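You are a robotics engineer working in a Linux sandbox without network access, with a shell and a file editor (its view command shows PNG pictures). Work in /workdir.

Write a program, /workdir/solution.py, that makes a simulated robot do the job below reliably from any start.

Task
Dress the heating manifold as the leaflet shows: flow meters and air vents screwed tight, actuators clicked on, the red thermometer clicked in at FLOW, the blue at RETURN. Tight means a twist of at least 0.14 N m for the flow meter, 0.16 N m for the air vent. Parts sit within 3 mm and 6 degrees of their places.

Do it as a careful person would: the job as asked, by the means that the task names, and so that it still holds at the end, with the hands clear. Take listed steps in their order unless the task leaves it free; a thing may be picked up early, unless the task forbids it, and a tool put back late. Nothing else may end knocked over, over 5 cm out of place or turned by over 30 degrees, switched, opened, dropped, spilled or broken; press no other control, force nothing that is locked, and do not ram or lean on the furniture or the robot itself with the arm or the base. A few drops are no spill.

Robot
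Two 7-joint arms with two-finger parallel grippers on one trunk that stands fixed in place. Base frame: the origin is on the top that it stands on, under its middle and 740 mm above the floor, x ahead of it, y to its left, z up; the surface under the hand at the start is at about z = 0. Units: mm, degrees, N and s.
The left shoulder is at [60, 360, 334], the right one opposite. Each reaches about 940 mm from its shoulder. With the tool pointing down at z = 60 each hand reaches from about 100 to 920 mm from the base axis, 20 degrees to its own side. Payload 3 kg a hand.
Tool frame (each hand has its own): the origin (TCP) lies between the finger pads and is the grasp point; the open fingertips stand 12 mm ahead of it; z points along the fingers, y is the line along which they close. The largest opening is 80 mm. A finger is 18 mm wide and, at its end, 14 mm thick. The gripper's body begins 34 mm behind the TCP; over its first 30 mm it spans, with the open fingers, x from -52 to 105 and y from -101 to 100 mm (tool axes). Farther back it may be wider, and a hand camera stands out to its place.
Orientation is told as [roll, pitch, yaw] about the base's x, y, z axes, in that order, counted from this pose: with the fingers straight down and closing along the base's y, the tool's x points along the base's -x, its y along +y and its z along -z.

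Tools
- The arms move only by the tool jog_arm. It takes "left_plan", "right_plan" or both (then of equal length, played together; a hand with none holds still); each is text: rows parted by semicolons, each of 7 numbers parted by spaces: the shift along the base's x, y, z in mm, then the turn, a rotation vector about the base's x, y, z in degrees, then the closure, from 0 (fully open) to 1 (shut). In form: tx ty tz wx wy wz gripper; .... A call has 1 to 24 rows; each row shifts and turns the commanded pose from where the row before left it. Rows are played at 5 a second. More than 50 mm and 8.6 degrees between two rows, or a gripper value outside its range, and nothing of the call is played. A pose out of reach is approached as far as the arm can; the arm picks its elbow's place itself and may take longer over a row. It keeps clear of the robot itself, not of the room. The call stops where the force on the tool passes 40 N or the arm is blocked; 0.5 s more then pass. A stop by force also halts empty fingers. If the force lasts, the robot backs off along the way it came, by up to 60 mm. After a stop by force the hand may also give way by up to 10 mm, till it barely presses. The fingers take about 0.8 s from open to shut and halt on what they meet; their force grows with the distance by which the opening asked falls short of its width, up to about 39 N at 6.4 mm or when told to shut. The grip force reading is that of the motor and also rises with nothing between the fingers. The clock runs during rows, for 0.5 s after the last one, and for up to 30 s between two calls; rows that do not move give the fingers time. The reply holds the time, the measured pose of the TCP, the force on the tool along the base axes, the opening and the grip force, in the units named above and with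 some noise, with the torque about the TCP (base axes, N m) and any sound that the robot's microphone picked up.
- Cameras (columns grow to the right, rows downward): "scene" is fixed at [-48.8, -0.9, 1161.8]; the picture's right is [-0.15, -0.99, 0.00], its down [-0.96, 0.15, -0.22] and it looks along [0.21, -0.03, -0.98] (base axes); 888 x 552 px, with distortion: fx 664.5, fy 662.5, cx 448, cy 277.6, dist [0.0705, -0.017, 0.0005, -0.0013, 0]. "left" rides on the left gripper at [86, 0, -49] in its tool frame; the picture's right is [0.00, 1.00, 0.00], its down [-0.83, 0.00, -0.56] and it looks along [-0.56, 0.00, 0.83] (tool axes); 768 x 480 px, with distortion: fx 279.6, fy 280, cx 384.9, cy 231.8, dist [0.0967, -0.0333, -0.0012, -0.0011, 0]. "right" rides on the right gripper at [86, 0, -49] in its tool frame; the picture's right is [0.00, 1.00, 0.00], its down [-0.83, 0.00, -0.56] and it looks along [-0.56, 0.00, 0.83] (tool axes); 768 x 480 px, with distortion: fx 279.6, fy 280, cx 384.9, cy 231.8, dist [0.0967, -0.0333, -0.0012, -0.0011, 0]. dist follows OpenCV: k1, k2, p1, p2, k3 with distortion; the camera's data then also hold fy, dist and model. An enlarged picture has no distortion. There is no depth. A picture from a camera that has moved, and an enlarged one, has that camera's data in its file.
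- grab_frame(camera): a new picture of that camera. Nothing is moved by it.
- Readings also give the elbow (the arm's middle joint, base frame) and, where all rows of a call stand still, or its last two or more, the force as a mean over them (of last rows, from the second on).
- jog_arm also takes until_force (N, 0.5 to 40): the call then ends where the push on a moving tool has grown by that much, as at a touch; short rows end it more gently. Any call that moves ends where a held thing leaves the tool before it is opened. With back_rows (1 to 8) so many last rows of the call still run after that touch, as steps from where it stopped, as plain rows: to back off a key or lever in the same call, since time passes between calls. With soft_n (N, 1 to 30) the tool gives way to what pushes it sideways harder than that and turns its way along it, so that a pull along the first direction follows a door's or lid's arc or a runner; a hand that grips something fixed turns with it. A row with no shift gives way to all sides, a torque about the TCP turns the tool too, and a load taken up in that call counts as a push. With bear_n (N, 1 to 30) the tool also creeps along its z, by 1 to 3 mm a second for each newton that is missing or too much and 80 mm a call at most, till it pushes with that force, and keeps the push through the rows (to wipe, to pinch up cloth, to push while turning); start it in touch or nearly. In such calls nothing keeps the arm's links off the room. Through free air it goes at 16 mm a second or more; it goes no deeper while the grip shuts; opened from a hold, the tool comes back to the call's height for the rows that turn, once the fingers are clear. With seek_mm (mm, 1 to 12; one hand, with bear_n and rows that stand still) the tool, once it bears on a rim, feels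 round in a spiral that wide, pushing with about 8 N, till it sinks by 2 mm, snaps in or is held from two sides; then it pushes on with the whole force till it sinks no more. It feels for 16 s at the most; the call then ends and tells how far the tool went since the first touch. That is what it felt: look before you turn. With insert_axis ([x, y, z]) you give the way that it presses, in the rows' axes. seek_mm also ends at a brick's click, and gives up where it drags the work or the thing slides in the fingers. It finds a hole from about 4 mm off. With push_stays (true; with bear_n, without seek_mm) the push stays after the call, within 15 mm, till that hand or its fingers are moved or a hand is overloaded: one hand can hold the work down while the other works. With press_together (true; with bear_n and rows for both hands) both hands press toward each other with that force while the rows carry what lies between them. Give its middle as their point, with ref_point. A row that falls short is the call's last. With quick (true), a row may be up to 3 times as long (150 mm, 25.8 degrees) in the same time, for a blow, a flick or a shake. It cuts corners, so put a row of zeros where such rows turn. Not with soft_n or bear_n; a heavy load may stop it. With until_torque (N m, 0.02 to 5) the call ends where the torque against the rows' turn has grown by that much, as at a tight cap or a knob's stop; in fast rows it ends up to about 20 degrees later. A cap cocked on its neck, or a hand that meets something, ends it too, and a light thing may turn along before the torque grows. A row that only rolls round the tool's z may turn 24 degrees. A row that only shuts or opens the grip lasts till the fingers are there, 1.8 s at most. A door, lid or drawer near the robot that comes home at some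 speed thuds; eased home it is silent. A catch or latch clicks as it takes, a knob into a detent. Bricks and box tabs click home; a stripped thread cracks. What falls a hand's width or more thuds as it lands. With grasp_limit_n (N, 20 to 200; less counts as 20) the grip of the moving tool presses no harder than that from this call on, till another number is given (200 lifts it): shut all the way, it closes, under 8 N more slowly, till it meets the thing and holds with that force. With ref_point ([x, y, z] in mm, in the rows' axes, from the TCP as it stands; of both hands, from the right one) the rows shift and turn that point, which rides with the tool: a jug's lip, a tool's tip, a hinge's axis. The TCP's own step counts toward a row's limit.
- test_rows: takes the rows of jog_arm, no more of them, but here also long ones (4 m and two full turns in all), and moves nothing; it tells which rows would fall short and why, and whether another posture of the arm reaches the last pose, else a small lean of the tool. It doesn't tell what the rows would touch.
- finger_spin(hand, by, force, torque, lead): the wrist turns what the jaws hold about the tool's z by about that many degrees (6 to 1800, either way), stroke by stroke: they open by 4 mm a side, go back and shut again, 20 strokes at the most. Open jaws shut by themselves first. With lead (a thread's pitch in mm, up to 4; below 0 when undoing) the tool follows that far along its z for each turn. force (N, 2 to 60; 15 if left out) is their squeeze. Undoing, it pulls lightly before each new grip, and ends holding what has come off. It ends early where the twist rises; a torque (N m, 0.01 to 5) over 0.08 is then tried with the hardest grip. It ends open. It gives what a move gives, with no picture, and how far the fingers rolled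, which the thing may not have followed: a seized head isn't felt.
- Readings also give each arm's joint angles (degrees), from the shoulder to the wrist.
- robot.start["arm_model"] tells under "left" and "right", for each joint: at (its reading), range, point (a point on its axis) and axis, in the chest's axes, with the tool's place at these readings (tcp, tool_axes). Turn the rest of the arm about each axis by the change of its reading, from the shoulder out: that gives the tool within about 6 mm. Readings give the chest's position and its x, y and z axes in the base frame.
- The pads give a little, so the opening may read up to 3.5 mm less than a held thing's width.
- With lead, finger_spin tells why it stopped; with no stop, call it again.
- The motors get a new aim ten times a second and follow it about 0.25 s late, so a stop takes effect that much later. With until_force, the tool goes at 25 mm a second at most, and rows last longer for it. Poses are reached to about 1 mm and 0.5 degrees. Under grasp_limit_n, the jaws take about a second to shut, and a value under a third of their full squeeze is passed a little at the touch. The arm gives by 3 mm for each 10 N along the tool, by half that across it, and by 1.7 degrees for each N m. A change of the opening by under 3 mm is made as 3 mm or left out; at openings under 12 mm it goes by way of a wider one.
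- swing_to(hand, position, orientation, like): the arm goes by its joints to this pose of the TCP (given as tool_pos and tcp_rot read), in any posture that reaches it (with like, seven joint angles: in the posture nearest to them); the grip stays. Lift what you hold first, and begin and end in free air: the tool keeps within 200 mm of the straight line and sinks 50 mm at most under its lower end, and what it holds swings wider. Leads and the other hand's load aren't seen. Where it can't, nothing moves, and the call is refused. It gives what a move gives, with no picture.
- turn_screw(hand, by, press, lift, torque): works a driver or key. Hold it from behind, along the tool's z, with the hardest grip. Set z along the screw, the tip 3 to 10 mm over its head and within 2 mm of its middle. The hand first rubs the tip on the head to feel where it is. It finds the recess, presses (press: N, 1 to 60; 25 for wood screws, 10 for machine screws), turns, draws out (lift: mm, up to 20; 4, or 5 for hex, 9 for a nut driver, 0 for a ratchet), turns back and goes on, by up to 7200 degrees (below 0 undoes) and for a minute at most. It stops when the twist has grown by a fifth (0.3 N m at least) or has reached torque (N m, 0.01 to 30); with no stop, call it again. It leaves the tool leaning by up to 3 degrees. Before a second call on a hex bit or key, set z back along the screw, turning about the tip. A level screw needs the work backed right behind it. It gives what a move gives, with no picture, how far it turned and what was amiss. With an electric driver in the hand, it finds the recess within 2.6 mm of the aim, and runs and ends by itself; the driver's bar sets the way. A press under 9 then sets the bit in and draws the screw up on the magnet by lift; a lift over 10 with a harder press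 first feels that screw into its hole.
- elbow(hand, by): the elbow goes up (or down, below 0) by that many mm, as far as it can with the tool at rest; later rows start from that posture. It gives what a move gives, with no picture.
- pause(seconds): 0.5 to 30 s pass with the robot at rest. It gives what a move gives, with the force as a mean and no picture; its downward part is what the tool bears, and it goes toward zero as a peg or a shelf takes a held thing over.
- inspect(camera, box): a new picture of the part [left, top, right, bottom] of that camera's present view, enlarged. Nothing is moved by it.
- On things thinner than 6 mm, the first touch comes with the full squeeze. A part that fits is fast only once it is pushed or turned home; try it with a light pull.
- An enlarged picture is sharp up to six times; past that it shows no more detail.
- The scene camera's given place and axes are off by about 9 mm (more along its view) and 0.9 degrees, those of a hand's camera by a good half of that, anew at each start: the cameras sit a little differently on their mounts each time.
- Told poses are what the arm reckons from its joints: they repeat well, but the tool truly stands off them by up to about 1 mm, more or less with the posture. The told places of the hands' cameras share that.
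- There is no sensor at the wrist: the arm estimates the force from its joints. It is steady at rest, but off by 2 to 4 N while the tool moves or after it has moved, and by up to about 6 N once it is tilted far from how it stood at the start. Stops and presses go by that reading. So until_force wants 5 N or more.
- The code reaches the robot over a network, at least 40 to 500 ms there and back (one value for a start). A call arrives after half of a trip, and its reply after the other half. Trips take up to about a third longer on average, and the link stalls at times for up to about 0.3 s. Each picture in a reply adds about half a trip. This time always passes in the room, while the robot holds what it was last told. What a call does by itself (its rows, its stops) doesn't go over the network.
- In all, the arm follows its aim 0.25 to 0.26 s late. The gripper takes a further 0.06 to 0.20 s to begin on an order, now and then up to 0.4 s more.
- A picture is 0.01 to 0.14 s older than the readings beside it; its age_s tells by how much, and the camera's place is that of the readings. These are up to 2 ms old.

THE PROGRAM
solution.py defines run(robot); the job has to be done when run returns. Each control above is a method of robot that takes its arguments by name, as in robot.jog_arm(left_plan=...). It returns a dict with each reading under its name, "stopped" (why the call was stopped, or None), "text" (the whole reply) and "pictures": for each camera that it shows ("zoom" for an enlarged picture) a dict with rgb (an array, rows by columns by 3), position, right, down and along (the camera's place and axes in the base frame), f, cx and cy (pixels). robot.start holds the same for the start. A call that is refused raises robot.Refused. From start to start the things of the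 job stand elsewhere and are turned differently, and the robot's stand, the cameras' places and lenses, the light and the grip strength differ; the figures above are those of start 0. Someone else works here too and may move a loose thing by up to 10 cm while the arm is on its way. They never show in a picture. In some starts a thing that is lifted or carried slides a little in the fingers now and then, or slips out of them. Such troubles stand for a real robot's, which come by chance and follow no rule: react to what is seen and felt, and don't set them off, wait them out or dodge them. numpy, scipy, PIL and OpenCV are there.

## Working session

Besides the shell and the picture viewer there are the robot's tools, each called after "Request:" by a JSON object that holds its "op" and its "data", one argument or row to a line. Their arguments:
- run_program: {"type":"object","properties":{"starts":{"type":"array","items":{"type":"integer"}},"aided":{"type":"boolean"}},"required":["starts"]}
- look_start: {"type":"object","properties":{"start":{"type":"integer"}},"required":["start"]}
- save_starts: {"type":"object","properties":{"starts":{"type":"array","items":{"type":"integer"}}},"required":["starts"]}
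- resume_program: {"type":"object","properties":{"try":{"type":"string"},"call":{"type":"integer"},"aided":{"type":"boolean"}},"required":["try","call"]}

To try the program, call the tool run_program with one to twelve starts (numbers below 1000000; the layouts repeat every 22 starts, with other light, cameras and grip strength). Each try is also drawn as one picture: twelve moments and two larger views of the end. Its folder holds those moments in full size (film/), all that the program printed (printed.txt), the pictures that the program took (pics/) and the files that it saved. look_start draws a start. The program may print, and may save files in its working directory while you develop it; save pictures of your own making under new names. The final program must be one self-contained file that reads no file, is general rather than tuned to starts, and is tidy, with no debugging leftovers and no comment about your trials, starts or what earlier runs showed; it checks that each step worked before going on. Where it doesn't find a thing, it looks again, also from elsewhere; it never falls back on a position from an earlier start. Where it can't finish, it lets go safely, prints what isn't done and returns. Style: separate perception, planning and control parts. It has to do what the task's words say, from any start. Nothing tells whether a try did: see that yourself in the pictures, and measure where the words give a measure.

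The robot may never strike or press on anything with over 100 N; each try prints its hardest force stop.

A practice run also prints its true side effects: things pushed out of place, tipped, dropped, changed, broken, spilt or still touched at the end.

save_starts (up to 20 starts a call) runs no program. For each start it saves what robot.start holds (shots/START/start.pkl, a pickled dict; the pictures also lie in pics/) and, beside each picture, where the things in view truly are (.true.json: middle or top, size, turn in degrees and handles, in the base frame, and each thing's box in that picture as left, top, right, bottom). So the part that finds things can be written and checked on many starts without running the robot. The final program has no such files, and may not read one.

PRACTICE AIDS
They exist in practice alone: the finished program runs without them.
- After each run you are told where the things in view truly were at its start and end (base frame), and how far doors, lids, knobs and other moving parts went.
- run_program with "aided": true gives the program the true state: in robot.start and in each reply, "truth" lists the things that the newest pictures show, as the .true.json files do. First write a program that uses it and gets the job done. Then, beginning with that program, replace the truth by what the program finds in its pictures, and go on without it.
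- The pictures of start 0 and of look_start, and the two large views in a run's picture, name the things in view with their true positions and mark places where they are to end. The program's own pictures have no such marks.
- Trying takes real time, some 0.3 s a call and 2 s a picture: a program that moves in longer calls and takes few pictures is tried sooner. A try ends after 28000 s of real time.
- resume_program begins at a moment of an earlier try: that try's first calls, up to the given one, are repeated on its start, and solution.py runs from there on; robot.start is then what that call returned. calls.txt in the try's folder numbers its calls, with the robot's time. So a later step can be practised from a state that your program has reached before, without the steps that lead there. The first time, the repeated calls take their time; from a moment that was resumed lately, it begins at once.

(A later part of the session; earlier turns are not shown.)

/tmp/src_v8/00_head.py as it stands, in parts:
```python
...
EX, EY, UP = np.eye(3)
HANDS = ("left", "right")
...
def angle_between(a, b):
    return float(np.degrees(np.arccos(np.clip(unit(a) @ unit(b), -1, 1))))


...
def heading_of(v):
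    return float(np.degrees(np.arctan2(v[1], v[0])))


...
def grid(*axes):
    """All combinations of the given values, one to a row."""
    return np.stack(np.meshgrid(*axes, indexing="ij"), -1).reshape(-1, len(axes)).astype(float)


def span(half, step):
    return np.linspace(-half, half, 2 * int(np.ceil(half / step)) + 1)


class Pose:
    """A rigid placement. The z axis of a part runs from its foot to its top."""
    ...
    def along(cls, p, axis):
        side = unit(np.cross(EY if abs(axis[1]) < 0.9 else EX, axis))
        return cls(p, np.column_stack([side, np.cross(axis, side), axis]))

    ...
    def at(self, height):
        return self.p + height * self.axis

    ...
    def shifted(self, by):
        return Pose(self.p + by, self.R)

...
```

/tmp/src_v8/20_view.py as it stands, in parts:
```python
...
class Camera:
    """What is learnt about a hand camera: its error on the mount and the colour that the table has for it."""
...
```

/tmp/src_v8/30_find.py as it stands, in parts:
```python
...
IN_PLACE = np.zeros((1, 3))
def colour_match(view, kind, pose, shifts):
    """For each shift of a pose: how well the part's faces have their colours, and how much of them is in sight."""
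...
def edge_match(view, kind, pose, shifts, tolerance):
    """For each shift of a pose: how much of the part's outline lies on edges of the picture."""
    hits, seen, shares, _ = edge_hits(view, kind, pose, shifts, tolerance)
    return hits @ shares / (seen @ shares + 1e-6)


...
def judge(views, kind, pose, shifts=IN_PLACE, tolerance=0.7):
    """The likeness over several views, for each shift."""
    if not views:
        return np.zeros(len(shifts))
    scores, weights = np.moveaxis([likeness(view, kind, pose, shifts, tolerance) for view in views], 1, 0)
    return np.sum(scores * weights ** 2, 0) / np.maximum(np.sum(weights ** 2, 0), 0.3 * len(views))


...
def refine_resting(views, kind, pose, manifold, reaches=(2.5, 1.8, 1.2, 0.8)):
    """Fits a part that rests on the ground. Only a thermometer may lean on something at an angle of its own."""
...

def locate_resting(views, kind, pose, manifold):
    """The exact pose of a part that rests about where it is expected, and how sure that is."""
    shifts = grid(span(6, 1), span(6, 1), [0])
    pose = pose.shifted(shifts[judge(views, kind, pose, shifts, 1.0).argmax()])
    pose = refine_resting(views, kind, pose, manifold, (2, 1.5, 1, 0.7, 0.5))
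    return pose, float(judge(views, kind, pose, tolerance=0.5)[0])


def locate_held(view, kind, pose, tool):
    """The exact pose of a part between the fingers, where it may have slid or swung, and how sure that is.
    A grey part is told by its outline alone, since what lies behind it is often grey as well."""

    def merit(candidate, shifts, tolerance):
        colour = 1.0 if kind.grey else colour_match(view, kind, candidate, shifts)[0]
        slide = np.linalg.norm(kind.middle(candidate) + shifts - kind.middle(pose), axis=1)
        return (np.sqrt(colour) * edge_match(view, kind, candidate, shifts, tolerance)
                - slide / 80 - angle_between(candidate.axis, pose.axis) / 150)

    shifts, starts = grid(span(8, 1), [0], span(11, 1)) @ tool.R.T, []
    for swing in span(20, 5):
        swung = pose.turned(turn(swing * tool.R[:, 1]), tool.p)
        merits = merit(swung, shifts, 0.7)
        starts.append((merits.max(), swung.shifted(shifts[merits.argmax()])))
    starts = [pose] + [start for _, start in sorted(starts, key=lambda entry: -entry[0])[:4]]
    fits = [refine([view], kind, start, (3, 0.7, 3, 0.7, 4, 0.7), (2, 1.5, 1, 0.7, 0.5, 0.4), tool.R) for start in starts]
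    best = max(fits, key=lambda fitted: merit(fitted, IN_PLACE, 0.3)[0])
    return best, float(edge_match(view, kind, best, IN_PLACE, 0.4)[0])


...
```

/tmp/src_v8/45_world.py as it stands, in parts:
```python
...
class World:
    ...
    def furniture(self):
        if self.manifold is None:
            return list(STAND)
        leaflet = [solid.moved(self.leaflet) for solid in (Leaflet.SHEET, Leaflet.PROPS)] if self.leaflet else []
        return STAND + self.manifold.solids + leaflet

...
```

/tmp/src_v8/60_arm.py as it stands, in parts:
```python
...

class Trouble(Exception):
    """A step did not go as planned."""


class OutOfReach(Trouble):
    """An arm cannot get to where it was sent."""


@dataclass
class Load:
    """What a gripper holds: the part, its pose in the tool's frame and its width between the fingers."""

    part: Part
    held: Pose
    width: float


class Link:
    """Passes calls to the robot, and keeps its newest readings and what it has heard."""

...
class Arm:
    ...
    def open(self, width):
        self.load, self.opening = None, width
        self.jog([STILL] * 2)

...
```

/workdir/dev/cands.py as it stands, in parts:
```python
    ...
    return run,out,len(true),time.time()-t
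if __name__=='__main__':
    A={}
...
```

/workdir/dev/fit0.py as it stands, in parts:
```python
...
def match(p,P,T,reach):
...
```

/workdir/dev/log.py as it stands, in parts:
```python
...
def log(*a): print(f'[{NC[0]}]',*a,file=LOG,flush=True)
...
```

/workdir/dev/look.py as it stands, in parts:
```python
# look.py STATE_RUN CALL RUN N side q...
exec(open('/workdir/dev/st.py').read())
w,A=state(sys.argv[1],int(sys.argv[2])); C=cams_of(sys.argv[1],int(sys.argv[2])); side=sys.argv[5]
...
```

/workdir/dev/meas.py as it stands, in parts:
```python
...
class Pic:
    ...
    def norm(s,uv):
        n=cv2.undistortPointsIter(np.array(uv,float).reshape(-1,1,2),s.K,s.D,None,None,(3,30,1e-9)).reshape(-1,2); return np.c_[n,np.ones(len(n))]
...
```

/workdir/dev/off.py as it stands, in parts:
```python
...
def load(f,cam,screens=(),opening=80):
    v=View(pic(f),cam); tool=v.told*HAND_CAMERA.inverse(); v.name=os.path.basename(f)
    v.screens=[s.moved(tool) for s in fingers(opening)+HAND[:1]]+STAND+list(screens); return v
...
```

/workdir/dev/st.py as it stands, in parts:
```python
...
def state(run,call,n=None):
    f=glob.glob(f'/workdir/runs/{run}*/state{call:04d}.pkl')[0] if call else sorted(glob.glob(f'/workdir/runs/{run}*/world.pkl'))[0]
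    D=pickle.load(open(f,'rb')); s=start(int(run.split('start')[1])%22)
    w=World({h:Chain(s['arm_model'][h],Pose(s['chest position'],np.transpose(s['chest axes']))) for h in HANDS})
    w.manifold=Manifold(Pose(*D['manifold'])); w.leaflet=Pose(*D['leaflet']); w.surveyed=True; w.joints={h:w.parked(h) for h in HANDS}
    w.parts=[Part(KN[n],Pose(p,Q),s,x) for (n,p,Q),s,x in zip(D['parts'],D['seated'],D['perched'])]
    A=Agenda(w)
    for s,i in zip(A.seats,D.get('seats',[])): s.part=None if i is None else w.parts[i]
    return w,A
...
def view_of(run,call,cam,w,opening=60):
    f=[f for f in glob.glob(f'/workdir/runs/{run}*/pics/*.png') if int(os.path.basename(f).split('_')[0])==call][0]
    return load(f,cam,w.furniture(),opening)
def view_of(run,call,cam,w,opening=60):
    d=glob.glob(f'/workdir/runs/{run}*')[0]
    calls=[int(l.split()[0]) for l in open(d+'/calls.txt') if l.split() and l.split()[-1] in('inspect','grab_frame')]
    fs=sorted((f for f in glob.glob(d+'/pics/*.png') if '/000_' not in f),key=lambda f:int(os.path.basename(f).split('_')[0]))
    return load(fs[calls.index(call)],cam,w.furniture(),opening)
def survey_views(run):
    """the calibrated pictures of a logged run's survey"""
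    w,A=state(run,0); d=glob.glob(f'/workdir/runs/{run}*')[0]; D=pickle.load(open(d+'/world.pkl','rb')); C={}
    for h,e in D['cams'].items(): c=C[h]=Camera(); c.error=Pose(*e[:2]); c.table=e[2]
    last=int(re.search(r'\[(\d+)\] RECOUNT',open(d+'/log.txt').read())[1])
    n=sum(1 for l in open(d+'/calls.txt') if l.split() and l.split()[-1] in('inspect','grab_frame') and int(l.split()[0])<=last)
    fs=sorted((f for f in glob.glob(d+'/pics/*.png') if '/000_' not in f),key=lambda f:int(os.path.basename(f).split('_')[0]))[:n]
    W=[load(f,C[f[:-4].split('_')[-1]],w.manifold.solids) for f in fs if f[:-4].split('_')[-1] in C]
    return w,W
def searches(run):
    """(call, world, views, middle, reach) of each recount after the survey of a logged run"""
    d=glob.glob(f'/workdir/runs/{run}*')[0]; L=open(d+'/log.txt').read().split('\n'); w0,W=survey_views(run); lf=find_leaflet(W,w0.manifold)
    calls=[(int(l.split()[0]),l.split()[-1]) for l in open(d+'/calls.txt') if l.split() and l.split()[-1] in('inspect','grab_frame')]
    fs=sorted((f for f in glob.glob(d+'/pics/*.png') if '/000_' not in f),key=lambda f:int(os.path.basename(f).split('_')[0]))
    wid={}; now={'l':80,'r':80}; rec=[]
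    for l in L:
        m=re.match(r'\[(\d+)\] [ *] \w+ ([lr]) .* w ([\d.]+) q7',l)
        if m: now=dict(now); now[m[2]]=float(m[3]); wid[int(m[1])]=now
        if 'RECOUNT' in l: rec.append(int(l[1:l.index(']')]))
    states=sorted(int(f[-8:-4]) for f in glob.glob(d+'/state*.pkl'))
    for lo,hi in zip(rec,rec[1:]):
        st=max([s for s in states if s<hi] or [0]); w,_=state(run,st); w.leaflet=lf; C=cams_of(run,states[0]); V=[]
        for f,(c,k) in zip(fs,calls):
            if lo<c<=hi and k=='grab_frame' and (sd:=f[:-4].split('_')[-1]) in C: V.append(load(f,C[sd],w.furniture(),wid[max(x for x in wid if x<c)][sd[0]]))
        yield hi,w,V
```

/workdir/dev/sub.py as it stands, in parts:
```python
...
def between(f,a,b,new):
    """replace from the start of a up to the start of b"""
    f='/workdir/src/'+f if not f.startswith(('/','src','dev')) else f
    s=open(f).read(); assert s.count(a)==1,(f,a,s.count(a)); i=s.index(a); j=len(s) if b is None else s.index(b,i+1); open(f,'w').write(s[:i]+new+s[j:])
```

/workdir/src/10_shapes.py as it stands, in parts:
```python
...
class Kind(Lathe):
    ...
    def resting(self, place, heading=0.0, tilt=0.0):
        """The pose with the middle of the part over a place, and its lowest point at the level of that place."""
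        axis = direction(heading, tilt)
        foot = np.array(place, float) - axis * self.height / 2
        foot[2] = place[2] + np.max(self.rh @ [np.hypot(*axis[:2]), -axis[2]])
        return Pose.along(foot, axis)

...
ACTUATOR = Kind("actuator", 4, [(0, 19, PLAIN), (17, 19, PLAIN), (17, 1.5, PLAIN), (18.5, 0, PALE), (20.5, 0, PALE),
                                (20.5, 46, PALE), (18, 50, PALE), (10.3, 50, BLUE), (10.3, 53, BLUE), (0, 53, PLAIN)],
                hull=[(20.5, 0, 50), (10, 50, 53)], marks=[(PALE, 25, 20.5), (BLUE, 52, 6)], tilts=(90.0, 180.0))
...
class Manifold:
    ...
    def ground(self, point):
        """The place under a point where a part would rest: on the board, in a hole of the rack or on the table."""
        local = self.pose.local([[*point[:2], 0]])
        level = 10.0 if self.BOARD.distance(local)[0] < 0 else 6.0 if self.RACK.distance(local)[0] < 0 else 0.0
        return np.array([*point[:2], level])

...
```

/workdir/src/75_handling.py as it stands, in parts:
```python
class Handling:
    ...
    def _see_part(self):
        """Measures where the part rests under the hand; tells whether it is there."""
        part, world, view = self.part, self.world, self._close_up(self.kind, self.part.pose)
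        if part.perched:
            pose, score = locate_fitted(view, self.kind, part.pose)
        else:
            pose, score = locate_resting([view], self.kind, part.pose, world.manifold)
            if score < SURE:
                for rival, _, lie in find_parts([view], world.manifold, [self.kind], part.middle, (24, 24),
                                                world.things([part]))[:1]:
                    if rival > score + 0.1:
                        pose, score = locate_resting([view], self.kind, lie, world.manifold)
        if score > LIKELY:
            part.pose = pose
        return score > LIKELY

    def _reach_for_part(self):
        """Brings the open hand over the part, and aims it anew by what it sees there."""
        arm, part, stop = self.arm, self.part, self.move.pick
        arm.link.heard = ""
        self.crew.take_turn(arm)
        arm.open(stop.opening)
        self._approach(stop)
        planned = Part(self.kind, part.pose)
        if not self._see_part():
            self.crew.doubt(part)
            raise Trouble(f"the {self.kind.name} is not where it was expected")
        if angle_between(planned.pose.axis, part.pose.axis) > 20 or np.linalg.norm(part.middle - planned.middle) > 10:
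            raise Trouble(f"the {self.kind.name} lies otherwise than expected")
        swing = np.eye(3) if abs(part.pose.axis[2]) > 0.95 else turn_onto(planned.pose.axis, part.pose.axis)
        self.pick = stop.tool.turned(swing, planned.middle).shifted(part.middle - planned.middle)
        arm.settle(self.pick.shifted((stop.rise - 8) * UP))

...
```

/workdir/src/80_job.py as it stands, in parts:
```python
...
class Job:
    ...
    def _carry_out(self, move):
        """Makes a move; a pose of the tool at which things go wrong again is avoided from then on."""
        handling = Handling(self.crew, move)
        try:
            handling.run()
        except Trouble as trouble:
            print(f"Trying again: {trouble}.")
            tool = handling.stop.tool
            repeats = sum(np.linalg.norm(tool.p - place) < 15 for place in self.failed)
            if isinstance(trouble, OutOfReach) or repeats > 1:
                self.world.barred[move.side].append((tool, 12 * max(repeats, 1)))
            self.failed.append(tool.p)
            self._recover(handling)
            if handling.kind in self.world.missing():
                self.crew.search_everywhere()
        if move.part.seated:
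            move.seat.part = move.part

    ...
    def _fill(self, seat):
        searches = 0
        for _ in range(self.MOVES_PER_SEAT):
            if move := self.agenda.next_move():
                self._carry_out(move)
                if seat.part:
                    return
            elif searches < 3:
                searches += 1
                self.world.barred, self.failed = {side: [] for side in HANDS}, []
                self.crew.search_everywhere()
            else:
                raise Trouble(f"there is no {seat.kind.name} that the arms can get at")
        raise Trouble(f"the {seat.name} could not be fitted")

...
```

View /workdir/v/m.png

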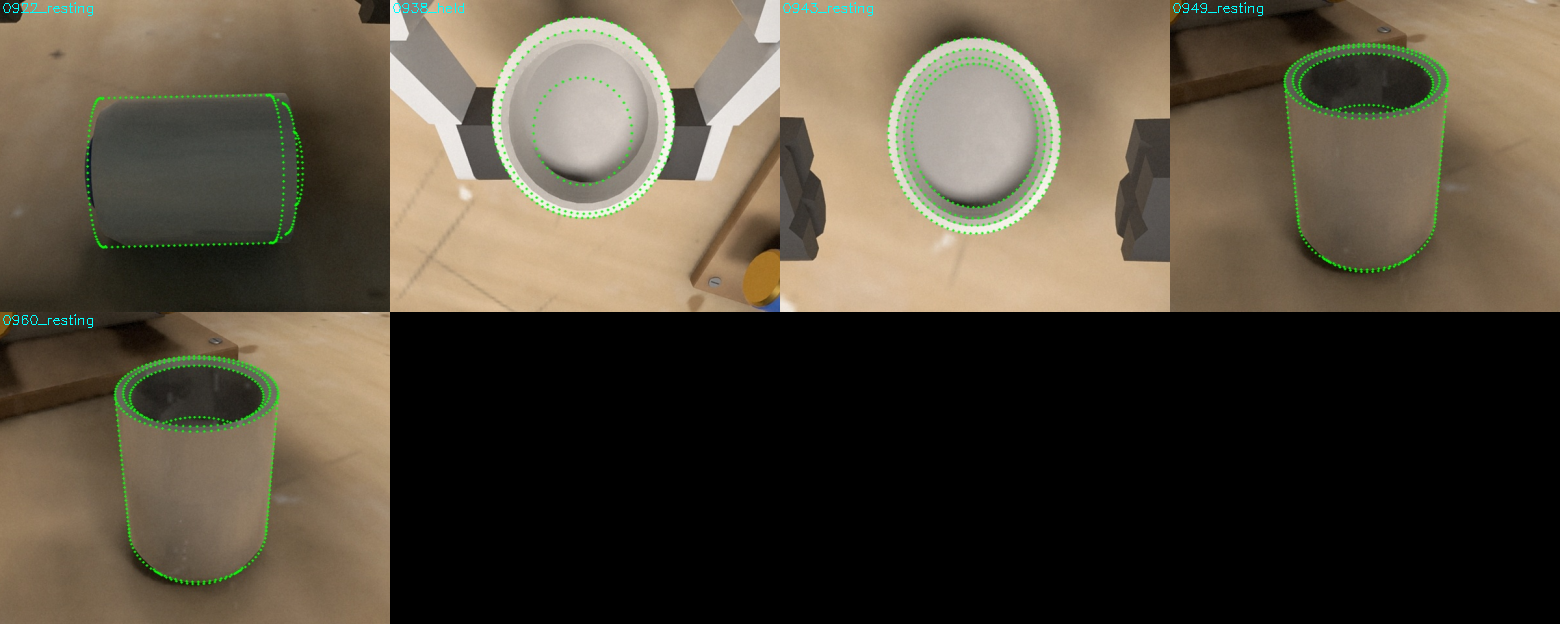

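```bash
cd /workdir && export OMP_NUM_THREADS=1 OPENBLAS_NUM_THREADS=1 && ls -d runs/05* runs/04[4-9]* && cat > dev/closeups.py <<'E'
# closeups.py RUNS: scores of the first close-up of each move on a grey part
exec(open('/workdir/dev/st.py').read())
def cases(run):
    d=glob.glob(f'/workdir/runs/{run}*')[0]; L=open(d+'/log.txt').read().split('\n'); wid=80; mv=None
    calls=[int(l.split()[0]) for l in open(d+'/calls.txt') if l.split() and l.split()[-1] in('inspect','grab_frame')]
    fs=sorted((f for f in glob.glob(d+'/pics/*.png') if '/000_' not in f),key=lambda f:int(os.path.basename(f).split('_')[0]))
    if len(fs)!=len(calls): return
    first=True
    for i,l in enumerate(L):
        if m:=re.search(r' w ([\d.]+) q7',l): wid=float(m[1])
        if m:=re.match(r'\[(\d+)\] MOVE .* (left|right) .*?\[(.*?)\] tilt',l): mv=(0 if first else int(m[1]),m[2],np.array(m[3].split(),float)); first=False
        elif mv and (m:=re.match(r'\[(\d+)\]   locate_resting .* s=([\d.]+)',l)):
            try: w,A=state(run,mv[0])
            except Exception as e: mv=None; continue
            D=pickle.load(open(d+(f'/state{mv[0]:04d}.pkl' if mv[0] else '/world.pkl'),'rb')); c=Camera(); e=D['cams'][mv[1]]; c.error=Pose(*e[:2]); c.table=e[2]
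            part=min(w.parts,key=lambda p:np.linalg.norm(p.middle-mv[2]))
            v=load(fs[calls.index(int(m[1]))],c,w.furniture()+[s for p in w.parts if p is not part for s in p.solids],wid)
            yield int(m[1]),w,part,v,float(m[2]),any('not where' in x for x in L[i+1:i+3]); mv=None
if __name__=='__main__':
  for run in sys.argv[1:]:
    for call,w,part,v,s,lost in cases(run):
        k=part.kind
        if not k.grey and not lost and s>.6: continue
        def sc(p):
            pose,s=locate_resting([v],k,p,w.manifold); return '%.2f c%.2f e%.2f f%.2f'%(s,colour_match(v,k,pose,IN_PLACE)[0][0],edge_match(v,k,pose,IN_PLACE,.5)[0],edge_match(v,k,pose,IN_PLACE,.3)[0])
        t=round(angle_between(part.pose.axis,UP)); o=f'{run} {call} {k.name} {t} {"LOST" if lost else "ok"} {sc(part.pose)}'
        if k is ACTUATOR: o+=' | flip '+sc(k.resting(w.manifold.ground(part.middle),heading_of(-part.pose.axis),180-t))
        print(o,flush=True)
E
python3 dev/closeups.py 058_start72 058_start66 058_start69 > /tmp/cu1.txt 2>&1 & python3 dev/closeups.py 058_start114 058_start73 055_start99 055_start101 055_start111 055_start93 > /tmp/cu2.txt 2>&1; wait; cat /tmp/cu1.txt /tmp/cu2.txt | sort -k3,5 | cut -c4-
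```

```text
runs/044_start55
runs/044_start56
runs/044_start58
runs/044_start59
runs/044_start60
runs/045_start58
runs/046_start58
runs/047_start58
runs/048_start58
runs/049_start58
runs/050_start61
runs/051_start62
runs/051_start63
runs/051_start64
runs/051_start65
runs/051_start67
runs/052_start68
runs/052_start70
runs/052_start77
runs/052_start79
runs/052_start89
runs/053_start70
runs/054_start1
runs/054_start11
runs/054_start13
runs/054_start4
runs/054_start5
runs/055_start101
runs/055_start111
runs/055_start92
runs/055_start93
runs/055_start99
runs/056_start92
runs/057_start93
runs/058_start114
runs/058_start66
runs/058_start69
runs/058_start72
runs/058_start73
_start101 1014 actuator 0 ok 0.70 c0.59 e0.83 f0.71 | flip 0.20 c0.27 e0.15 f0.11
_start101 1083 actuator 0 ok 0.68 c0.73 e0.63 f0.50 | flip 0.30 c0.31 e0.29 f0.20
_start101 914 actuator 0 ok 0.69 c0.59 e0.82 f0.68 | flip 0.21 c0.26 e0.16 f0.12
_start101 962 actuator 0 ok 0.78 c0.75 e0.82 f0.73 | flip 0.39 c0.34 e0.45 f0.36
_start111 1000 actuator 0 ok 0.68 c0.75 e0.62 f0.49 | flip 0.31 c0.37 e0.26 f0.19
_start111 1070 actuator 0 ok 0.68 c0.75 e0.62 f0.50 | flip 0.31 c0.35 e0.28 f0.19
_start111 134 actuator 0 ok 0.55 c0.65 e0.46 f0.37 | flip 0.39 c0.47 e0.32 f0.22
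_start111 897 actuator 0 ok 0.72 c0.70 e0.74 f0.66 | flip 0.30 c0.46 e0.20 f0.14
_start111 922 actuator 0 ok 0.89 c0.96 e0.82 f0.74 | flip 0.41 c0.40 e0.41 f0.32
_start111 944 actuator 0 ok 0.69 c0.61 e0.77 f0.67 | flip 0.22 c0.13 e0.37 f0.29
_start93 1001 actuator 0 ok 0.68 c0.68 e0.68 f0.59 | flip 0.27 c0.41 e0.18 f0.12
_start93 1050 actuator 0 ok 0.71 c0.67 e0.76 f0.67 | flip 0.26 c0.41 e0.17 f0.13
_start93 1100 actuator 0 ok 0.70 c0.58 e0.83 f0.74 | flip 0.20 c0.23 e0.17 f0.13
_start93 953 actuator 0 ok 0.76 c0.69 e0.83 f0.68 | flip 0.27 c0.43 e0.17 f0.12
_start99 1031 actuator 0 ok 0.71 c0.63 e0.80 f0.63 | flip 0.22 c0.27 e0.17 f0.14
_start99 871 actuator 0 ok 0.80 c0.85 e0.75 f0.66 | flip 0.47 c0.60 e0.36 f0.29
_start99 918 actuator 0 ok 0.75 c0.68 e0.82 f0.76 | flip 0.29 c0.21 e0.40 f0.33
_start99 968 actuator 0 ok 0.68 c0.65 e0.71 f0.55 | flip 0.22 c0.25 e0.19 f0.14
_start114 817 actuator 0 ok 0.77 c0.73 e0.82 f0.72 | flip 0.35 c0.30 e0.39 f0.32
_start114 866 actuator 0 ok 0.75 c0.70 e0.82 f0.70 | flip 0.33 c0.24 e0.45 f0.31
_start114 917 actuator 0 ok 0.73 c0.72 e0.74 f0.64 | flip 0.32 c0.33 e0.32 f0.28
_start114 984 actuator 0 ok 0.70 c0.76 e0.64 f0.49 | flip 0.31 c0.65 e0.15 f0.10
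_start66 821 actuator 0 ok 0.78 c0.86 e0.71 f0.63 | flip 0.49 c0.65 e0.36 f0.31
_start66 882 actuator 0 ok 0.76 c0.75 e0.77 f0.58 | flip 0.38 c0.37 e0.39 f0.27
_start66 936 actuator 0 ok 0.70 c0.67 e0.73 f0.58 | flip 0.27 c0.41 e0.18 f0.14
_start66 989 actuator 0 ok 0.73 c0.65 e0.83 f0.71 | flip 0.23 c0.13 e0.41 f0.33
_start69 741 actuator 0 ok 0.78 c0.95 e0.64 f0.56 | flip 0.50 c0.80 e0.32 f0.27
_start69 808 actuator 0 ok 0.73 c0.68 e0.78 f0.63 | flip 0.31 c0.22 e0.45 f0.31
_start69 861 actuator 0 ok 0.67 c0.62 e0.72 f0.61 | flip 0.26 c0.36 e0.19 f0.13
_start69 912 actuator 0 ok 0.70 c0.70 e0.70 f0.57 | flip 0.31 c0.27 e0.35 f0.27
_start72 783 actuator 0 ok 0.77 c0.81 e0.74 f0.59 | flip 0.48 c0.53 e0.43 f0.30
_start72 833 actuator 0 ok 0.80 c0.77 e0.83 f0.67 | flip 0.41 c0.38 e0.44 f0.31
_start72 885 actuator 0 ok 0.69 c0.77 e0.61 f0.48 | flip 0.34 c0.39 e0.30 f0.21
_start73 1005 actuator 0 ok 0.84 c0.76 e0.93 f0.80 | flip 0.41 c0.41 e0.41 f0.29
_start73 1026 actuator 0 ok 0.69 c0.58 e0.82 f0.71 | flip 0.20 c0.30 e0.14 f0.09
_start73 910 actuator 0 ok 0.70 c0.69 e0.72 f0.56 | flip 0.29 c0.25 e0.34 f0.30
_start73 933 actuator 0 ok 0.86 c0.92 e0.81 f0.68 | flip 0.60 c0.78 e0.47 f0.34
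_start73 958 actuator 0 ok 0.74 c0.77 e0.71 f0.61 | flip 0.33 c0.49 e0.22 f0.17
_start73 979 actuator 0 ok 0.70 c0.78 e0.63 f0.49 | flip 0.32 c0.41 e0.26 f0.20
_start72 949 actuator 180 LOST 0.29 c0.10 e0.86 f0.84 | flip 0.25 c0.14 e0.44 f0.37
_start72 960 actuator 180 LOST 0.29 c0.10 e0.84 f0.82 | flip 0.24 c0.14 e0.39 f0.32
_start66 847 actuator 90 LOST 0.40 c0.40 e0.40 f0.28 | flip 0.76 c0.78 e0.75 f0.64
_start69 769 actuator 90 LOST 0.02 c0.01 e0.04 f0.02 | flip 0.03 c0.03 e0.02 f0.02
_start101 1041 actuator 90 ok 0.89 c0.89 e0.90 f0.86 | flip 0.50 c0.64 e0.39 f0.37
_start101 1057 actuator 90 ok 0.78 c0.82 e0.74 f0.66 | flip 0.58 c0.89 e0.37 f0.31
_start101 940 actuator 90 ok 0.87 c0.97 e0.78 f0.69 | flip 0.64 c0.95 e0.44 f0.39
_start101 990 actuator 90 ok 0.71 c0.65 e0.77 f0.72 | flip 0.64 c0.87 e0.47 f0.39
_start111 1026 actuator 90 ok 0.84 c0.92 e0.77 f0.72 | flip 0.83 c0.98 e0.70 f0.68
_start111 1042 actuator 90 ok 0.73 c0.72 e0.75 f0.72 | flip 0.56 c0.85 e0.37 f0.28
_start111 973 actuator 90 ok 0.83 c0.95 e0.73 f0.68 | flip 0.62 c0.91 e0.42 f0.30
_start93 100 actuator 90 ok 0.85 c0.89 e0.82 f0.69 | flip 0.45 c0.64 e0.32 f0.29
_start93 1026 actuator 90 ok 0.73 c0.65 e0.83 f0.75 | flip 0.63 c0.88 e0.45 f0.40
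_start93 1076 actuator 90 ok 0.76 c0.70 e0.82 f0.79 | flip 0.61 c0.83 e0.45 f0.36
_start93 979 actuator 90 ok 0.61 c0.49 e0.75 f0.70 | flip 0.55 c0.82 e0.37 f0.25
_start99 1011 actuator 90 ok 0.72 c0.81 e0.63 f0.57 | flip 0.61 c0.88 e0.43 f0.35
_start99 896 actuator 90 ok 0.81 c0.85 e0.78 f0.73 | flip 0.63 c0.89 e0.44 f0.31
_start99 944 actuator 90 ok 0.74 c0.70 e0.78 f0.73 | flip 0.63 c0.90 e0.44 f0.34
_start99 994 actuator 90 ok 0.86 c0.94 e0.78 f0.62 | flip 0.71 c0.95 e0.53 f0.46
_start114 795 actuator 90 ok 0.87 c0.97 e0.77 f0.75 | flip 0.60 c0.89 e0.40 f0.34
_start114 844 actuator 90 ok 0.79 c0.84 e0.74 f0.70 | flip 0.63 c0.89 e0.44 f0.37
_start114 894 actuator 90 ok 0.68 c0.61 e0.76 f0.74 | flip 0.63 c0.85 e0.46 f0.37
_start114 943 actuator 90 ok 0.78 c0.74 e0.82 f0.75 | flip 0.61 c0.83 e0.44 f0.39
_start114 959 actuator 90 ok 0.69 c0.68 e0.70 f0.60 | flip 0.63 c0.87 e0.46 f0.36
_start66 860 actuator 90 ok 0.88 c0.96 e0.81 f0.72 | flip 0.66 c0.93 e0.47 f0.41
_start66 912 actuator 90 ok 0.76 c0.77 e0.75 f0.66 | flip 0.58 c0.86 e0.39 f0.32
_start66 963 actuator 90 ok 0.78 c0.80 e0.77 f0.59 | flip 0.60 c0.88 e0.41 f0.33
_start69 786 actuator 90 ok 0.78 c0.82 e0.75 f0.68 | flip 0.61 c0.87 e0.43 f0.34
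_start69 837 actuator 90 ok 0.74 c0.77 e0.72 f0.65 | flip 0.62 c0.86 e0.44 f0.36
_start69 887 actuator 90 ok 0.76 c0.76 e0.75 f0.64 | flip 0.61 c0.86 e0.43 f0.35
_start72 810 actuator 90 ok 0.83 c0.96 e0.72 f0.61 | flip 0.60 c0.94 e0.38 f0.27
_start72 859 actuator 90 ok 0.86 c0.97 e0.76 f0.69 | flip 0.63 c0.91 e0.43 f0.34
_start72 911 actuator 90 ok 0.67 c0.83 e0.53 f0.53 | flip 0.83 c0.98 e0.70 f0.68
_start72 926 actuator 90 ok 0.47 c0.52 e0.43 f0.37 | flip 0.64 c0.74 e0.55 f0.46
_start73 59 actuator 90 ok 0.83 c0.85 e0.80 f0.75 | flip 0.67 c0.88 e0.50 f0.36
_start101 759 adapter ring 0 ok 0.80 c0.72 e0.89 f0.83
_start101 780 adapter ring 0 ok 0.77 c0.72 e0.83 f0.77
_start101 800 adapter ring 0 ok 0.77 c0.71 e0.84 f0.80
_start101 821 adapter ring 0 ok 0.78 c0.67 e0.91 f0.81
_start101 844 adapter ring 0 ok 0.65 c0.53 e0.80 f0.80
_start101 867 adapter ring 0 ok 0.84 c0.86 e0.83 f0.79
_start101 891 adapter ring 0 ok 0.66 c0.54 e0.81 f0.83
_start101 99 adapter ring 0 ok 0.81 c0.75 e0.88 f0.88
_start111 110 adapter ring 0 ok 0.76 c0.64 e0.90 f0.90
_start111 719 adapter ring 0 ok 0.81 c0.76 e0.86 f0.84
_start111 744 adapter ring 0 ok 0.81 c0.72 e0.91 f0.85
_start111 769 adapter ring 0 ok 0.70 c0.57 e0.88 f0.87
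_start111 793 adapter ring 0 ok 0.98 c1.00 e0.95 f0.94
_start111 822 adapter ring 0 ok 0.71 c0.56 e0.89 f0.88
_start111 847 adapter ring 0 ok 0.75 c0.68 e0.84 f0.82
_start111 873 adapter ring 0 ok 0.80 c0.69 e0.91 f0.90
_start111 94 adapter ring 0 ok 0.72 c0.60 e0.88 f0.87
_start93 78 adapter ring 0 ok 0.72 c0.62 e0.83 f0.79
_start93 838 adapter ring 0 ok 0.86 c0.91 e0.82 f0.79
_start93 862 adapter ring 0 ok 0.71 c0.58 e0.86 f0.84
_start93 885 adapter ring 0 ok 0.68 c0.55 e0.83 f0.80
_start93 907 adapter ring 0 ok 0.96 c1.00 e0.92 f0.95
_start93 931 adapter ring 0 ok 0.81 c0.68 e0.96 f0.92
_start99 741 adapter ring 0 ok 0.76 c0.66 e0.88 f0.86
_start99 765 adapter ring 0 ok 0.88 c0.88 e0.89 f0.82
_start99 787 adapter ring 0 ok 0.85 c0.79 e0.91 f0.86
_start99 806 adapter ring 0 ok 0.72 c0.62 e0.84 f0.84
_start99 834 adapter ring 0 ok 0.70 c0.60 e0.83 f0.78
_start99 847 adapter ring 0 ok 0.84 c0.82 e0.86 f0.81
_start114 59 adapter ring 0 ok 0.85 c0.84 e0.87 f0.84
_start114 702 adapter ring 0 ok 0.92 c0.98 e0.86 f0.81
_start114 726 adapter ring 0 ok 0.75 c0.66 e0.85 f0.84
_start114 748 adapter ring 0 ok 0.72 c0.61 e0.85 f0.83
_start114 771 adapter ring 0 ok 0.79 c0.73 e0.87 f0.84
_start114 83 adapter ring 0 ok 0.71 c0.60 e0.84 f0.84
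_start114 98 adapter ring 0 ok 0.82 c0.75 e0.88 f0.86
_start66 664 adapter ring 0 ok 0.72 c0.60 e0.86 f0.83
_start66 687 adapter ring 0 ok 0.79 c0.72 e0.87 f0.83
_start66 707 adapter ring 0 ok 0.70 c0.61 e0.81 f0.78
_start66 731 adapter ring 0 ok 0.97 c1.00 e0.94 f0.92
_start66 751 adapter ring 0 ok 0.90 c0.91 e0.89 f0.85
_start66 776 adapter ring 0 ok 0.96 c1.00 e0.93 f0.94
_start66 799 adapter ring 0 ok 0.84 c0.74 e0.94 f0.92
_start69 611 adapter ring 0 ok 0.82 c0.82 e0.83 f0.80
_start69 633 adapter ring 0 ok 0.69 c0.56 e0.85 f0.83
_start69 654 adapter ring 0 ok 0.98 c1.00 e0.96 f0.95
_start69 674 adapter ring 0 ok 0.77 c0.74 e0.80 f0.80
_start69 697 adapter ring 0 ok 0.98 c1.00 e0.96 f0.98
_start69 719 adapter ring 0 ok 0.77 c0.75 e0.79 f0.78
_start72 646 adapter ring 0 ok 0.83 c0.80 e0.88 f0.85
_start72 669 adapter ring 0 ok 0.77 c0.69 e0.87 f0.82
_start72 693 adapter ring 0 ok 0.97 c1.00 e0.94 f0.91
_start72 719 adapter ring 0 ok 0.68 c0.55 e0.84 f0.86
_start72 740 adapter ring 0 ok 0.77 c0.70 e0.86 f0.85
_start72 760 adapter ring 0 ok 0.71 c0.60 e0.85 f0.84
_start73 715 adapter ring 0 ok 0.81 c0.78 e0.85 f0.78
_start73 739 adapter ring 0 ok 0.82 c0.85 e0.80 f0.77
_start73 763 adapter ring 0 ok 0.96 c1.00 e0.93 f0.90
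_start73 789 adapter ring 0 ok 0.85 c0.78 e0.92 f0.89
_start73 864 adapter ring 0 ok 0.96 c1.00 e0.93 f0.90
_start73 887 adapter ring 0 ok 0.75 c0.66 e0.86 f0.83
_start72 443 air vent 0 LOST 0.00 c0.00 e0.05 f0.03
_start99 70 air vent 90 ok 0.08 c0.20 e0.03 f0.01
```

```bash
cd /workdir && export OMP_NUM_THREADS=1 OPENBLAS_NUM_THREADS=1 && grep -n "locate_resting" -r src dev/*.py | cut -c1-150 && python3 - <<'E'
import sys; sys.path.insert(0,'dev'); from sub import *
between('src/30_find.py','def locate_resting','def locate_held','''def locate_resting(view, kind, pose, manifold):
    """The exact pose of a part that rests about where it is expected, and how sure that is. A grey part takes on
    the colour of what lights it, so its outline alone may speak for it. That also tells an actuator's ends apart."""
    starts, shifts, fits = [pose], grid(span(6, 1), span(6, 1), [0]), []
    if kind is ACTUATOR:
        starts.append(Pose.along(pose.at(kind.height), -pose.axis))
    for handicap, start in zip((0.0, 0.05), starts):
        start = start.shifted(shifts[judge([view], kind, start, shifts, 1.0).argmax()])
        fitted = refine_resting([view], kind, start, manifold, (2, 1.5, 1, 0.7, 0.5))
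        fits.append((edge_match(view, kind, fitted, IN_PLACE, 0.5)[0] - handicap, fitted))
    outline, pose = max(fits, key=lambda entry: entry[0])
    return pose, float(max(judge([view], kind, pose, tolerance=0.5)[0], outline if kind.grey else 0))


''')
sub('src/75_handling.py','locate_resting([view], self.kind, part.pose','locate_resting(view, self.kind, part.pose')
sub('src/75_handling.py','locate_resting([view], self.kind, lie','locate_resting(view, self.kind, lie')
sub('src/75_handling.py','raise Trouble(f"the {self.kind.name} is not where it was expected")','raise Unseen(f"the {self.kind.name} is not where it was expected")')
between('src/60_arm.py','class Trouble','@dataclass\nclass Load','''class Trouble(Exception):
    """A step did not go as planned. Within the angle, the tool is not to come to that place in the same way again."""

    angle = 0


class OutOfReach(Trouble):
    """An arm cannot get to where it was sent."""

    angle = 12


class Unseen(Trouble):
    """A close look does not show a part."""

    angle = 40


''')
sub('src/80_job.py','''            if isinstance(trouble, OutOfReach) or repeats > 1:
                self.world.barred[move.side].append((tool, 12 * max(repeats, 1)))
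''','''            if angle := max(trouble.angle, 12 * repeats if repeats > 1 else 0):
                self.world.barred[move.side].append((tool, angle))
''')
sub('src/80_job.py','''self.world.barred, self.failed = {side: [] for side in HANDS}, []
''','''self.world.barred, self.failed, self.crew.doubted = {side: [] for side in HANDS}, [], []
''')
E
sed -i 's/locate_resting(\[v\]/locate_resting(v/' dev/closeups.py; python3 dev/closeups.py 058_start72 058_start66 | grep actuator; dev/mk.sh dev/log.py dev/t_job.py; echo '{"start":72,"state":"058_start72/state0943.pkl","call":943}' > dev/resume.json
```

```text
src/30_find.py:149:def locate_resting(views, kind, pose, manifold):
src/75_handling.py:83:            pose, score = locate_resting([view], self.kind, part.pose, world.manifold)
src/75_handling.py:88:                        pose, score = locate_resting([view], self.kind, lie, world.manifold)
dev/closeups.py:12:        elif mv and (m:=re.match(r'\[(\d+)\]   locate_resting .* s=([\d.]+)',l)):
dev/closeups.py:25:            pose,s=locate_resting([v],k,p,w.manifold); return '%.2f c%.2f e%.2f f%.2f'%(s,colour_match(v,k,pose,IN_PLACE)[0][0],edg
dev/log.py:31:wrap('locate_resting',lambda a,r:f'{a[1].name} d={a[1].middle(r[0])-a[1].middle(a[2])} ang={angle_between(r[0].axis,a[2].axis):.1f} s={r
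058_start72 783 actuator 0 ok 0.77 c0.81 e0.74 f0.59 | flip 0.77 c0.81 e0.74 f0.59
058_start72 810 actuator 90 ok 0.83 c0.96 e0.72 f0.61 | flip 0.83 c0.96 e0.72 f0.61
058_start72 833 actuator 0 ok 0.83 c0.77 e0.83 f0.67 | flip 0.80 c0.77 e0.83 f0.67
058_start72 859 actuator 90 ok 0.86 c0.97 e0.76 f0.69 | flip 0.86 c0.97 e0.76 f0.69
058_start72 885 actuator 0 ok 0.69 c0.77 e0.61 f0.48 | flip 0.69 c0.77 e0.61 f0.48
058_start72 911 actuator 90 ok 0.83 c0.98 e0.70 f0.68 | flip 0.83 c0.98 e0.70 f0.68
058_start72 926 actuator 90 ok 0.64 c0.74 e0.55 f0.46 | flip 0.64 c0.74 e0.55 f0.46
058_start72 949 actuator 180 LOST 0.86 c0.10 e0.86 f0.84 | flip 0.81 c0.10 e0.86 f0.84
058_start72 960 actuator 180 LOST 0.84 c0.10 e0.84 f0.82 | flip 0.79 c0.10 e0.84 f0.82
058_start66 821 actuator 0 ok 0.78 c0.86 e0.71 f0.63 | flip 0.78 c0.86 e0.71 f0.63
058_start66 847 actuator 90 LOST 0.76 c0.78 e0.75 f0.64 | flip 0.76 c0.78 e0.75 f0.64
058_start66 860 actuator 90 ok 0.88 c0.96 e0.81 f0.72 | flip 0.88 c0.96 e0.81 f0.72
058_start66 882 actuator 0 ok 0.77 c0.75 e0.77 f0.58 | flip 0.76 c0.75 e0.77 f0.58
058_start66 912 actuator 90 ok 0.76 c0.77 e0.75 f0.66 | flip 0.76 c0.77 e0.75 f0.66
058_start66 936 actuator 0 ok 0.73 c0.67 e0.73 f0.58 | flip 0.70 c0.67 e0.73 f0.58
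058_start66 963 actuator 90 ok 0.78 c0.80 e0.77 f0.59 | flip 0.78 c0.80 e0.77 f0.59
058_start66 989 actuator 0 ok 0.83 c0.65 e0.83 f0.71 | flip 0.78 c0.65 e0.83 f0.71
```

Request:
{"op": "resume_program", "data": {
  "try": "runs/058_start72",
  "call": 943
}}

```text
start 72: the program ran to its end; ended at 2331 s after 142 calls; force stops 0; side effects: none; picture: runs/059_start72/film.png
truly, at the start (base frame, mm): locking collar middle [272.0, 183.0, 8.0], turned -132.0 degrees; adapter ring middle [218.0, -198.0, 6.0], turned 80.0 degrees; locking collar middle [129.0, -29.0, 8.0], turned -137.0 degrees; adapter ring middle [485.0, -348.0, 6.0], turned 91.0 degrees; locking collar middle [141.0, -169.0, 8.0], turned 72.0 degrees; adapter ring middle [361.0, -531.0, 6.0], turned 59.0 degrees; adapter ring middle [193.0, -414.0, 6.0], turned -143.0 degrees; flow meter middle [399.0, 84.0, 28.0], turned -106.0 degrees; valve actuator middle [386.0, -430.0, 27.0], turned -90.0 degrees; flow meter middle [254.0, 107.0, 11.0], turned 4.0 degrees; valve actuator middle [446.0, -449.0, 21.0], turned -33.0 degrees; flow meter middle [347.0, 114.0, 11.0], turned -81.0 degrees; valve actuator middle [584.0, -403.0, 21.0], turned -144.0 degrees; flow meter middle [445.0, 206.0, 11.0], turned -112.0 degrees; valve actuator middle [538.0, -506.0, 21.0], turned -79.0 degrees; air vent middle [470.0, -147.0, 16.0], turned -123.0 degrees
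truly, at the end (base frame, mm): locking collar middle [375.0, -65.0, 74.0], turned -145.0 degrees; locking collar middle [374.0, -166.0, 74.0], turned 142.0 degrees; locking collar middle [375.0, -215.0, 74.0], turned -88.0 degrees; locking collar middle [376.0, -115.0, 74.0], turned 19.0 degrees; flow meter middle [375.0, -65.0, 94.0], turned -124.0 degrees; valve actuator middle [285.0, -65.0, 93.0], turned -62.0 degrees; flow meter middle [375.0, -215.0, 94.0], turned -101.0 degrees; valve actuator middle [285.0, -165.0, 93.0], turned 13.0 degrees; flow meter middle [375.0, -165.0, 94.0], turned -96.0 degrees; valve actuator middle [285.0, -215.0, 93.0], turned 66.0 degrees; flow meter middle [375.0, -115.0, 94.0], turned 39.0 degrees; valve actuator middle [285.0, -115.0, 93.0], turned 62.0 degrees; air vent middle [285.0, -280.0, 93.0], turned 171.0 degrees; red thermometer middle [375.0, 4.0, 84.0], turned 158.0 degrees; air vent middle [375.0, -280.0, 93.0], turned 115.0 degrees; blue thermometer middle [285.0, 4.0, 84.0], turned -108.0 degrees
Trying again: the actuator does not sit in the fingers as it should.
Trying again: the actuator is not where it was expected.
The manifold is dressed.
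calls 1085 t 2330.4 cpu 22
```

```bash
cd /workdir && dev/L 059_start72 943 1100 200 | grep -E "MOVE|TROUBLE|locate|RECOUNT" | cut -c1-190 | head -40; for r in 058_start114 058_start73; do grep -E "MOVE|TROUBLE|RECOUNT" runs/$r/log.txt | grep -v refused | head -14 | cut -c1-180; done
```

```text
[943] MOVE actuator ~ right h16 t150 s0 r0 [332.8 150.   26.5] tilt 180 -> [230.  200.   22.1] cost 0.2 0.2 cpu 3
[949]   locate_resting actuator d=[-0.2 -0.   0. ] ang=0.0 s=0.85
[961]   locate_resting actuator d=[-0.7  4.4  0. ] ang=0.5 s=0.80
[961] MOVE actuator ^ right h35 t70 s0 r0 [229.3 204.4  20.5] tilt 90 -> [330.  150.   26.5] cost 0.6 0.3 cpu 7
[969]   locate_resting actuator d=[0.7 0.9 0. ] ang=0.4 s=0.68
[980]   locate_held d=[-1.   0.1 -0.1] ang=[-0.  -0.5 -0. ] s=0.02
[980] TROUBLE the actuator does not sit in the fingers as it should
[998] RECOUNT gone [] new [] missing [] cpu 10
[998] MOVE actuator ^ right h35 t70 s0 r0 [229.9 205.3  20.5] tilt 90 -> [330.  150.   26.5] cost 0.6 0.3 cpu 13
[1004]   locate_resting actuator d=[5.6 6.1 0. ] ang=1.2 s=0.11
[1004] TROUBLE the actuator is not where it was expected
[1013] RECOUNT gone [] new [('actuator', [238.0, 211.0, 26.0], 180)] missing [] cpu 15
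[1013] MOVE actuator ~ left h26 t145 s0 r0 [237.8 211.3  26.5] tilt 180 -> [480.  250.   20.5] cost 0.2 0.5 cpu 16
[1020]   locate_resting actuator d=[-0.5  1.3  0. ] ang=0.0 s=0.76
[1034]   locate_resting actuator d=[-1.7  4.6  0. ] ang=0.2 s=0.82
[1034] MOVE actuator ^ left h35 t70 s0 r0 [478.3 254.6  20.5] tilt 90 -> [480.  250.   26.5] cost 0.3 0.4 cpu 17
[1042]   locate_resting actuator d=[-1.1 -0.8  0. ] ang=0.1 s=0.62
[1051]   locate_held d=[-2.2 -0.1 -0.2] ang=[ 0.  -3.7  0.1] s=0.94
[1056]   locate_resting actuator d=[-1.4 -1.8  0. ] ang=0.0 s=0.91
[1056] MOVE actuator 4 left h38 t0 s0 r0 [478.6 248.2  26.5] tilt 0 -> [ 285.8 -215.2   93. ] cost 0.1 0.0 cpu 19
[1064]   locate_resting actuator d=[ 0.3 -0.   0. ] ang=0.0 s=0.71
[1074]   locate_held d=[0.8 1.3 0.8] ang=[-0.2 -0.2 -0. ] s=0.64
[1075]   locate_guide d=[ 0.  -0.2 -0. ]
[1083]   locate_fitted actuator d=[ 0.1  0.  -1.2] ang=0.1 s=0.79
[51] RECOUNT gone [] new 20 missing [] cpu 72
[51] MOVE adapter ring ^ left h9.5 t25 s0 r0 [ 231.5 -422.     5.5] tilt 0 -> [480.  250.    5.5] cost 1.0 0.1 cpu 84
[74] MOVE adapter ring ^ right hook [ 181.1 -341.7    5.5] tilt 0 -> [ 211.4 -359.2    5.5] cost 5.0 4.0 cpu 93
[89] MOVE adapter ring ^ left h9.5 t-25 s0 r0 [ 211.  -358.3    5.5] tilt 0 -> [480.  400.    5.5] cost 0.5 0.2 cpu 95
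[114] MOVE flow meter 1 right h44 t0 s0 r0 [499.1  76.3  28. ] tilt 0 -> [375.5 -65.3  94.5] cost -0.0 0.1 cpu 97
[165] MOVE flow meter 2 left h44 t0 s0 r0 [361.5 109.8  28. ] tilt 0 -> [ 375.5 -115.3   94.5] cost 0.0 0.0 cpu 98
[214] MOVE flow meter ^ left h42 t67 s0 r0 [136.2 120.6  11. ] tilt 97 -> [430. 550.  28.] cost 1.0 0.3 cpu 100
[234] MOVE flow meter 3 left h44 t0 s0 r0 [430.5 550.4  28. ] tilt 0 -> [ 375.5 -165.3   94.5] cost 0.0 0.0 cpu 101
[283] MOVE flow meter ^ right h42 t72 s0 r0 [262.1 145.4  11. ] tilt 97 -> [230. 150.  28.] cost 1.2 0.7 cpu 103
[308] MOVE flow meter 4 right h44 t0 s0 r0 [229.7 149.8  28. ] tilt 0 -> [ 375.5 -215.3   94.5] cost 0.2 0.2 cpu 105
[360] MOVE air vent at FLOW left h37 t0 s0 r0 [ 466. -260.   27.] tilt 0 -> [ 375.5 -280.3   93.5] cost 0.4 0.0 cpu 107
[374] TROUBLE the air vent slipped out of the fingers
[385] RECOUNT gone [] new [('air vent', [444.0, -233.0, 16.0], 90)] missing [] cpu 109
[385] MOVE air vent ~ left pinch9.0 [ 444.1 -232.5   16. ] tilt 90 -> [580. 150.  16.] cost 0.8 0.2 cpu 115
[52] RECOUNT gone [] new 19 missing ['adapter ring'] cpu 84
[52] MOVE actuator ^ right h35 t70 s0 r15 [ 220.2 -352.4   20.5] tilt 90 -> [480.  300.   26.5] cost 2.9 0.5 cpu 98
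[80] MOVE flow meter 1 right h44 t0 s0 r0 [480.9  44.1  28. ] tilt 0 -> [375.2 -65.8  94.5] cost 0.1 0.1 cpu 101
[129] MOVE flow meter ^ right h42 t72 s0 r0 [359.5 205.2  11. ] tilt 97 -> [280. 350.  28.] cost 0.3 0.7 cpu 103
[150] MOVE flow meter 2 right h44 t0 s0 r0 [280.6 349.6  28. ] tilt 0 -> [ 375.3 -115.8   94.5] cost 0.4 0.0 cpu 105
[202] MOVE flow meter ~ right h36 t90 s0 r0 [244.7  99.8  11. ] tilt 97 -> [180. 150.  11.] cost 0.1 0.7 cpu 110
[219] MOVE flow meter ^ right h42 t72 s0 r0 [177.2 149.8  11. ] tilt 97 -> [230. 100.  28.] cost 0.8 0.6 cpu 112
[238] MOVE flow meter 3 right h44 t0 s0 r0 [229.7  99.9  28. ] tilt 0 -> [ 375.3 -165.8   94.5] cost 0.1 0.0 cpu 113
[289] MOVE flow meter ~ left h11 t-90 s0 r0 [298.  105.2  11. ] tilt 97 -> [480. 450.  11.] cost 0.2 0.1 cpu 115
[307] MOVE flow meter ^ left h42 t72 s0 r0 [481.4 449.9  11. ] tilt 97 -> [480. 450.  28.] cost 0.3 0.4 cpu 116
[326] MOVE flow meter 4 left h44 t0 s0 r0 [479.9 450.2  28. ] tilt 0 -> [ 375.4 -215.8   94.5] cost 0.0 0.0 cpu 117
[378] MOVE air vent ~ left pinch9.0 [ 450.1 -183.1   16. ] tilt 90 -> [480. 450.  16.] cost 0.4 0.1 cpu 121
[399] MOVE air vent ^ left h34 t70 s0 r0 [480.7 452.9  16. ] tilt 90 -> [480. 450.  27.] cost 0.3 0.3 cpu 123
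[418] MOVE air vent at FLOW left h37 t0 s0 r0 [480.5 449.9  27. ] tilt 0 -> [ 375.4 -280.8   93.5] cost 0.0 0.0 cpu 124
```

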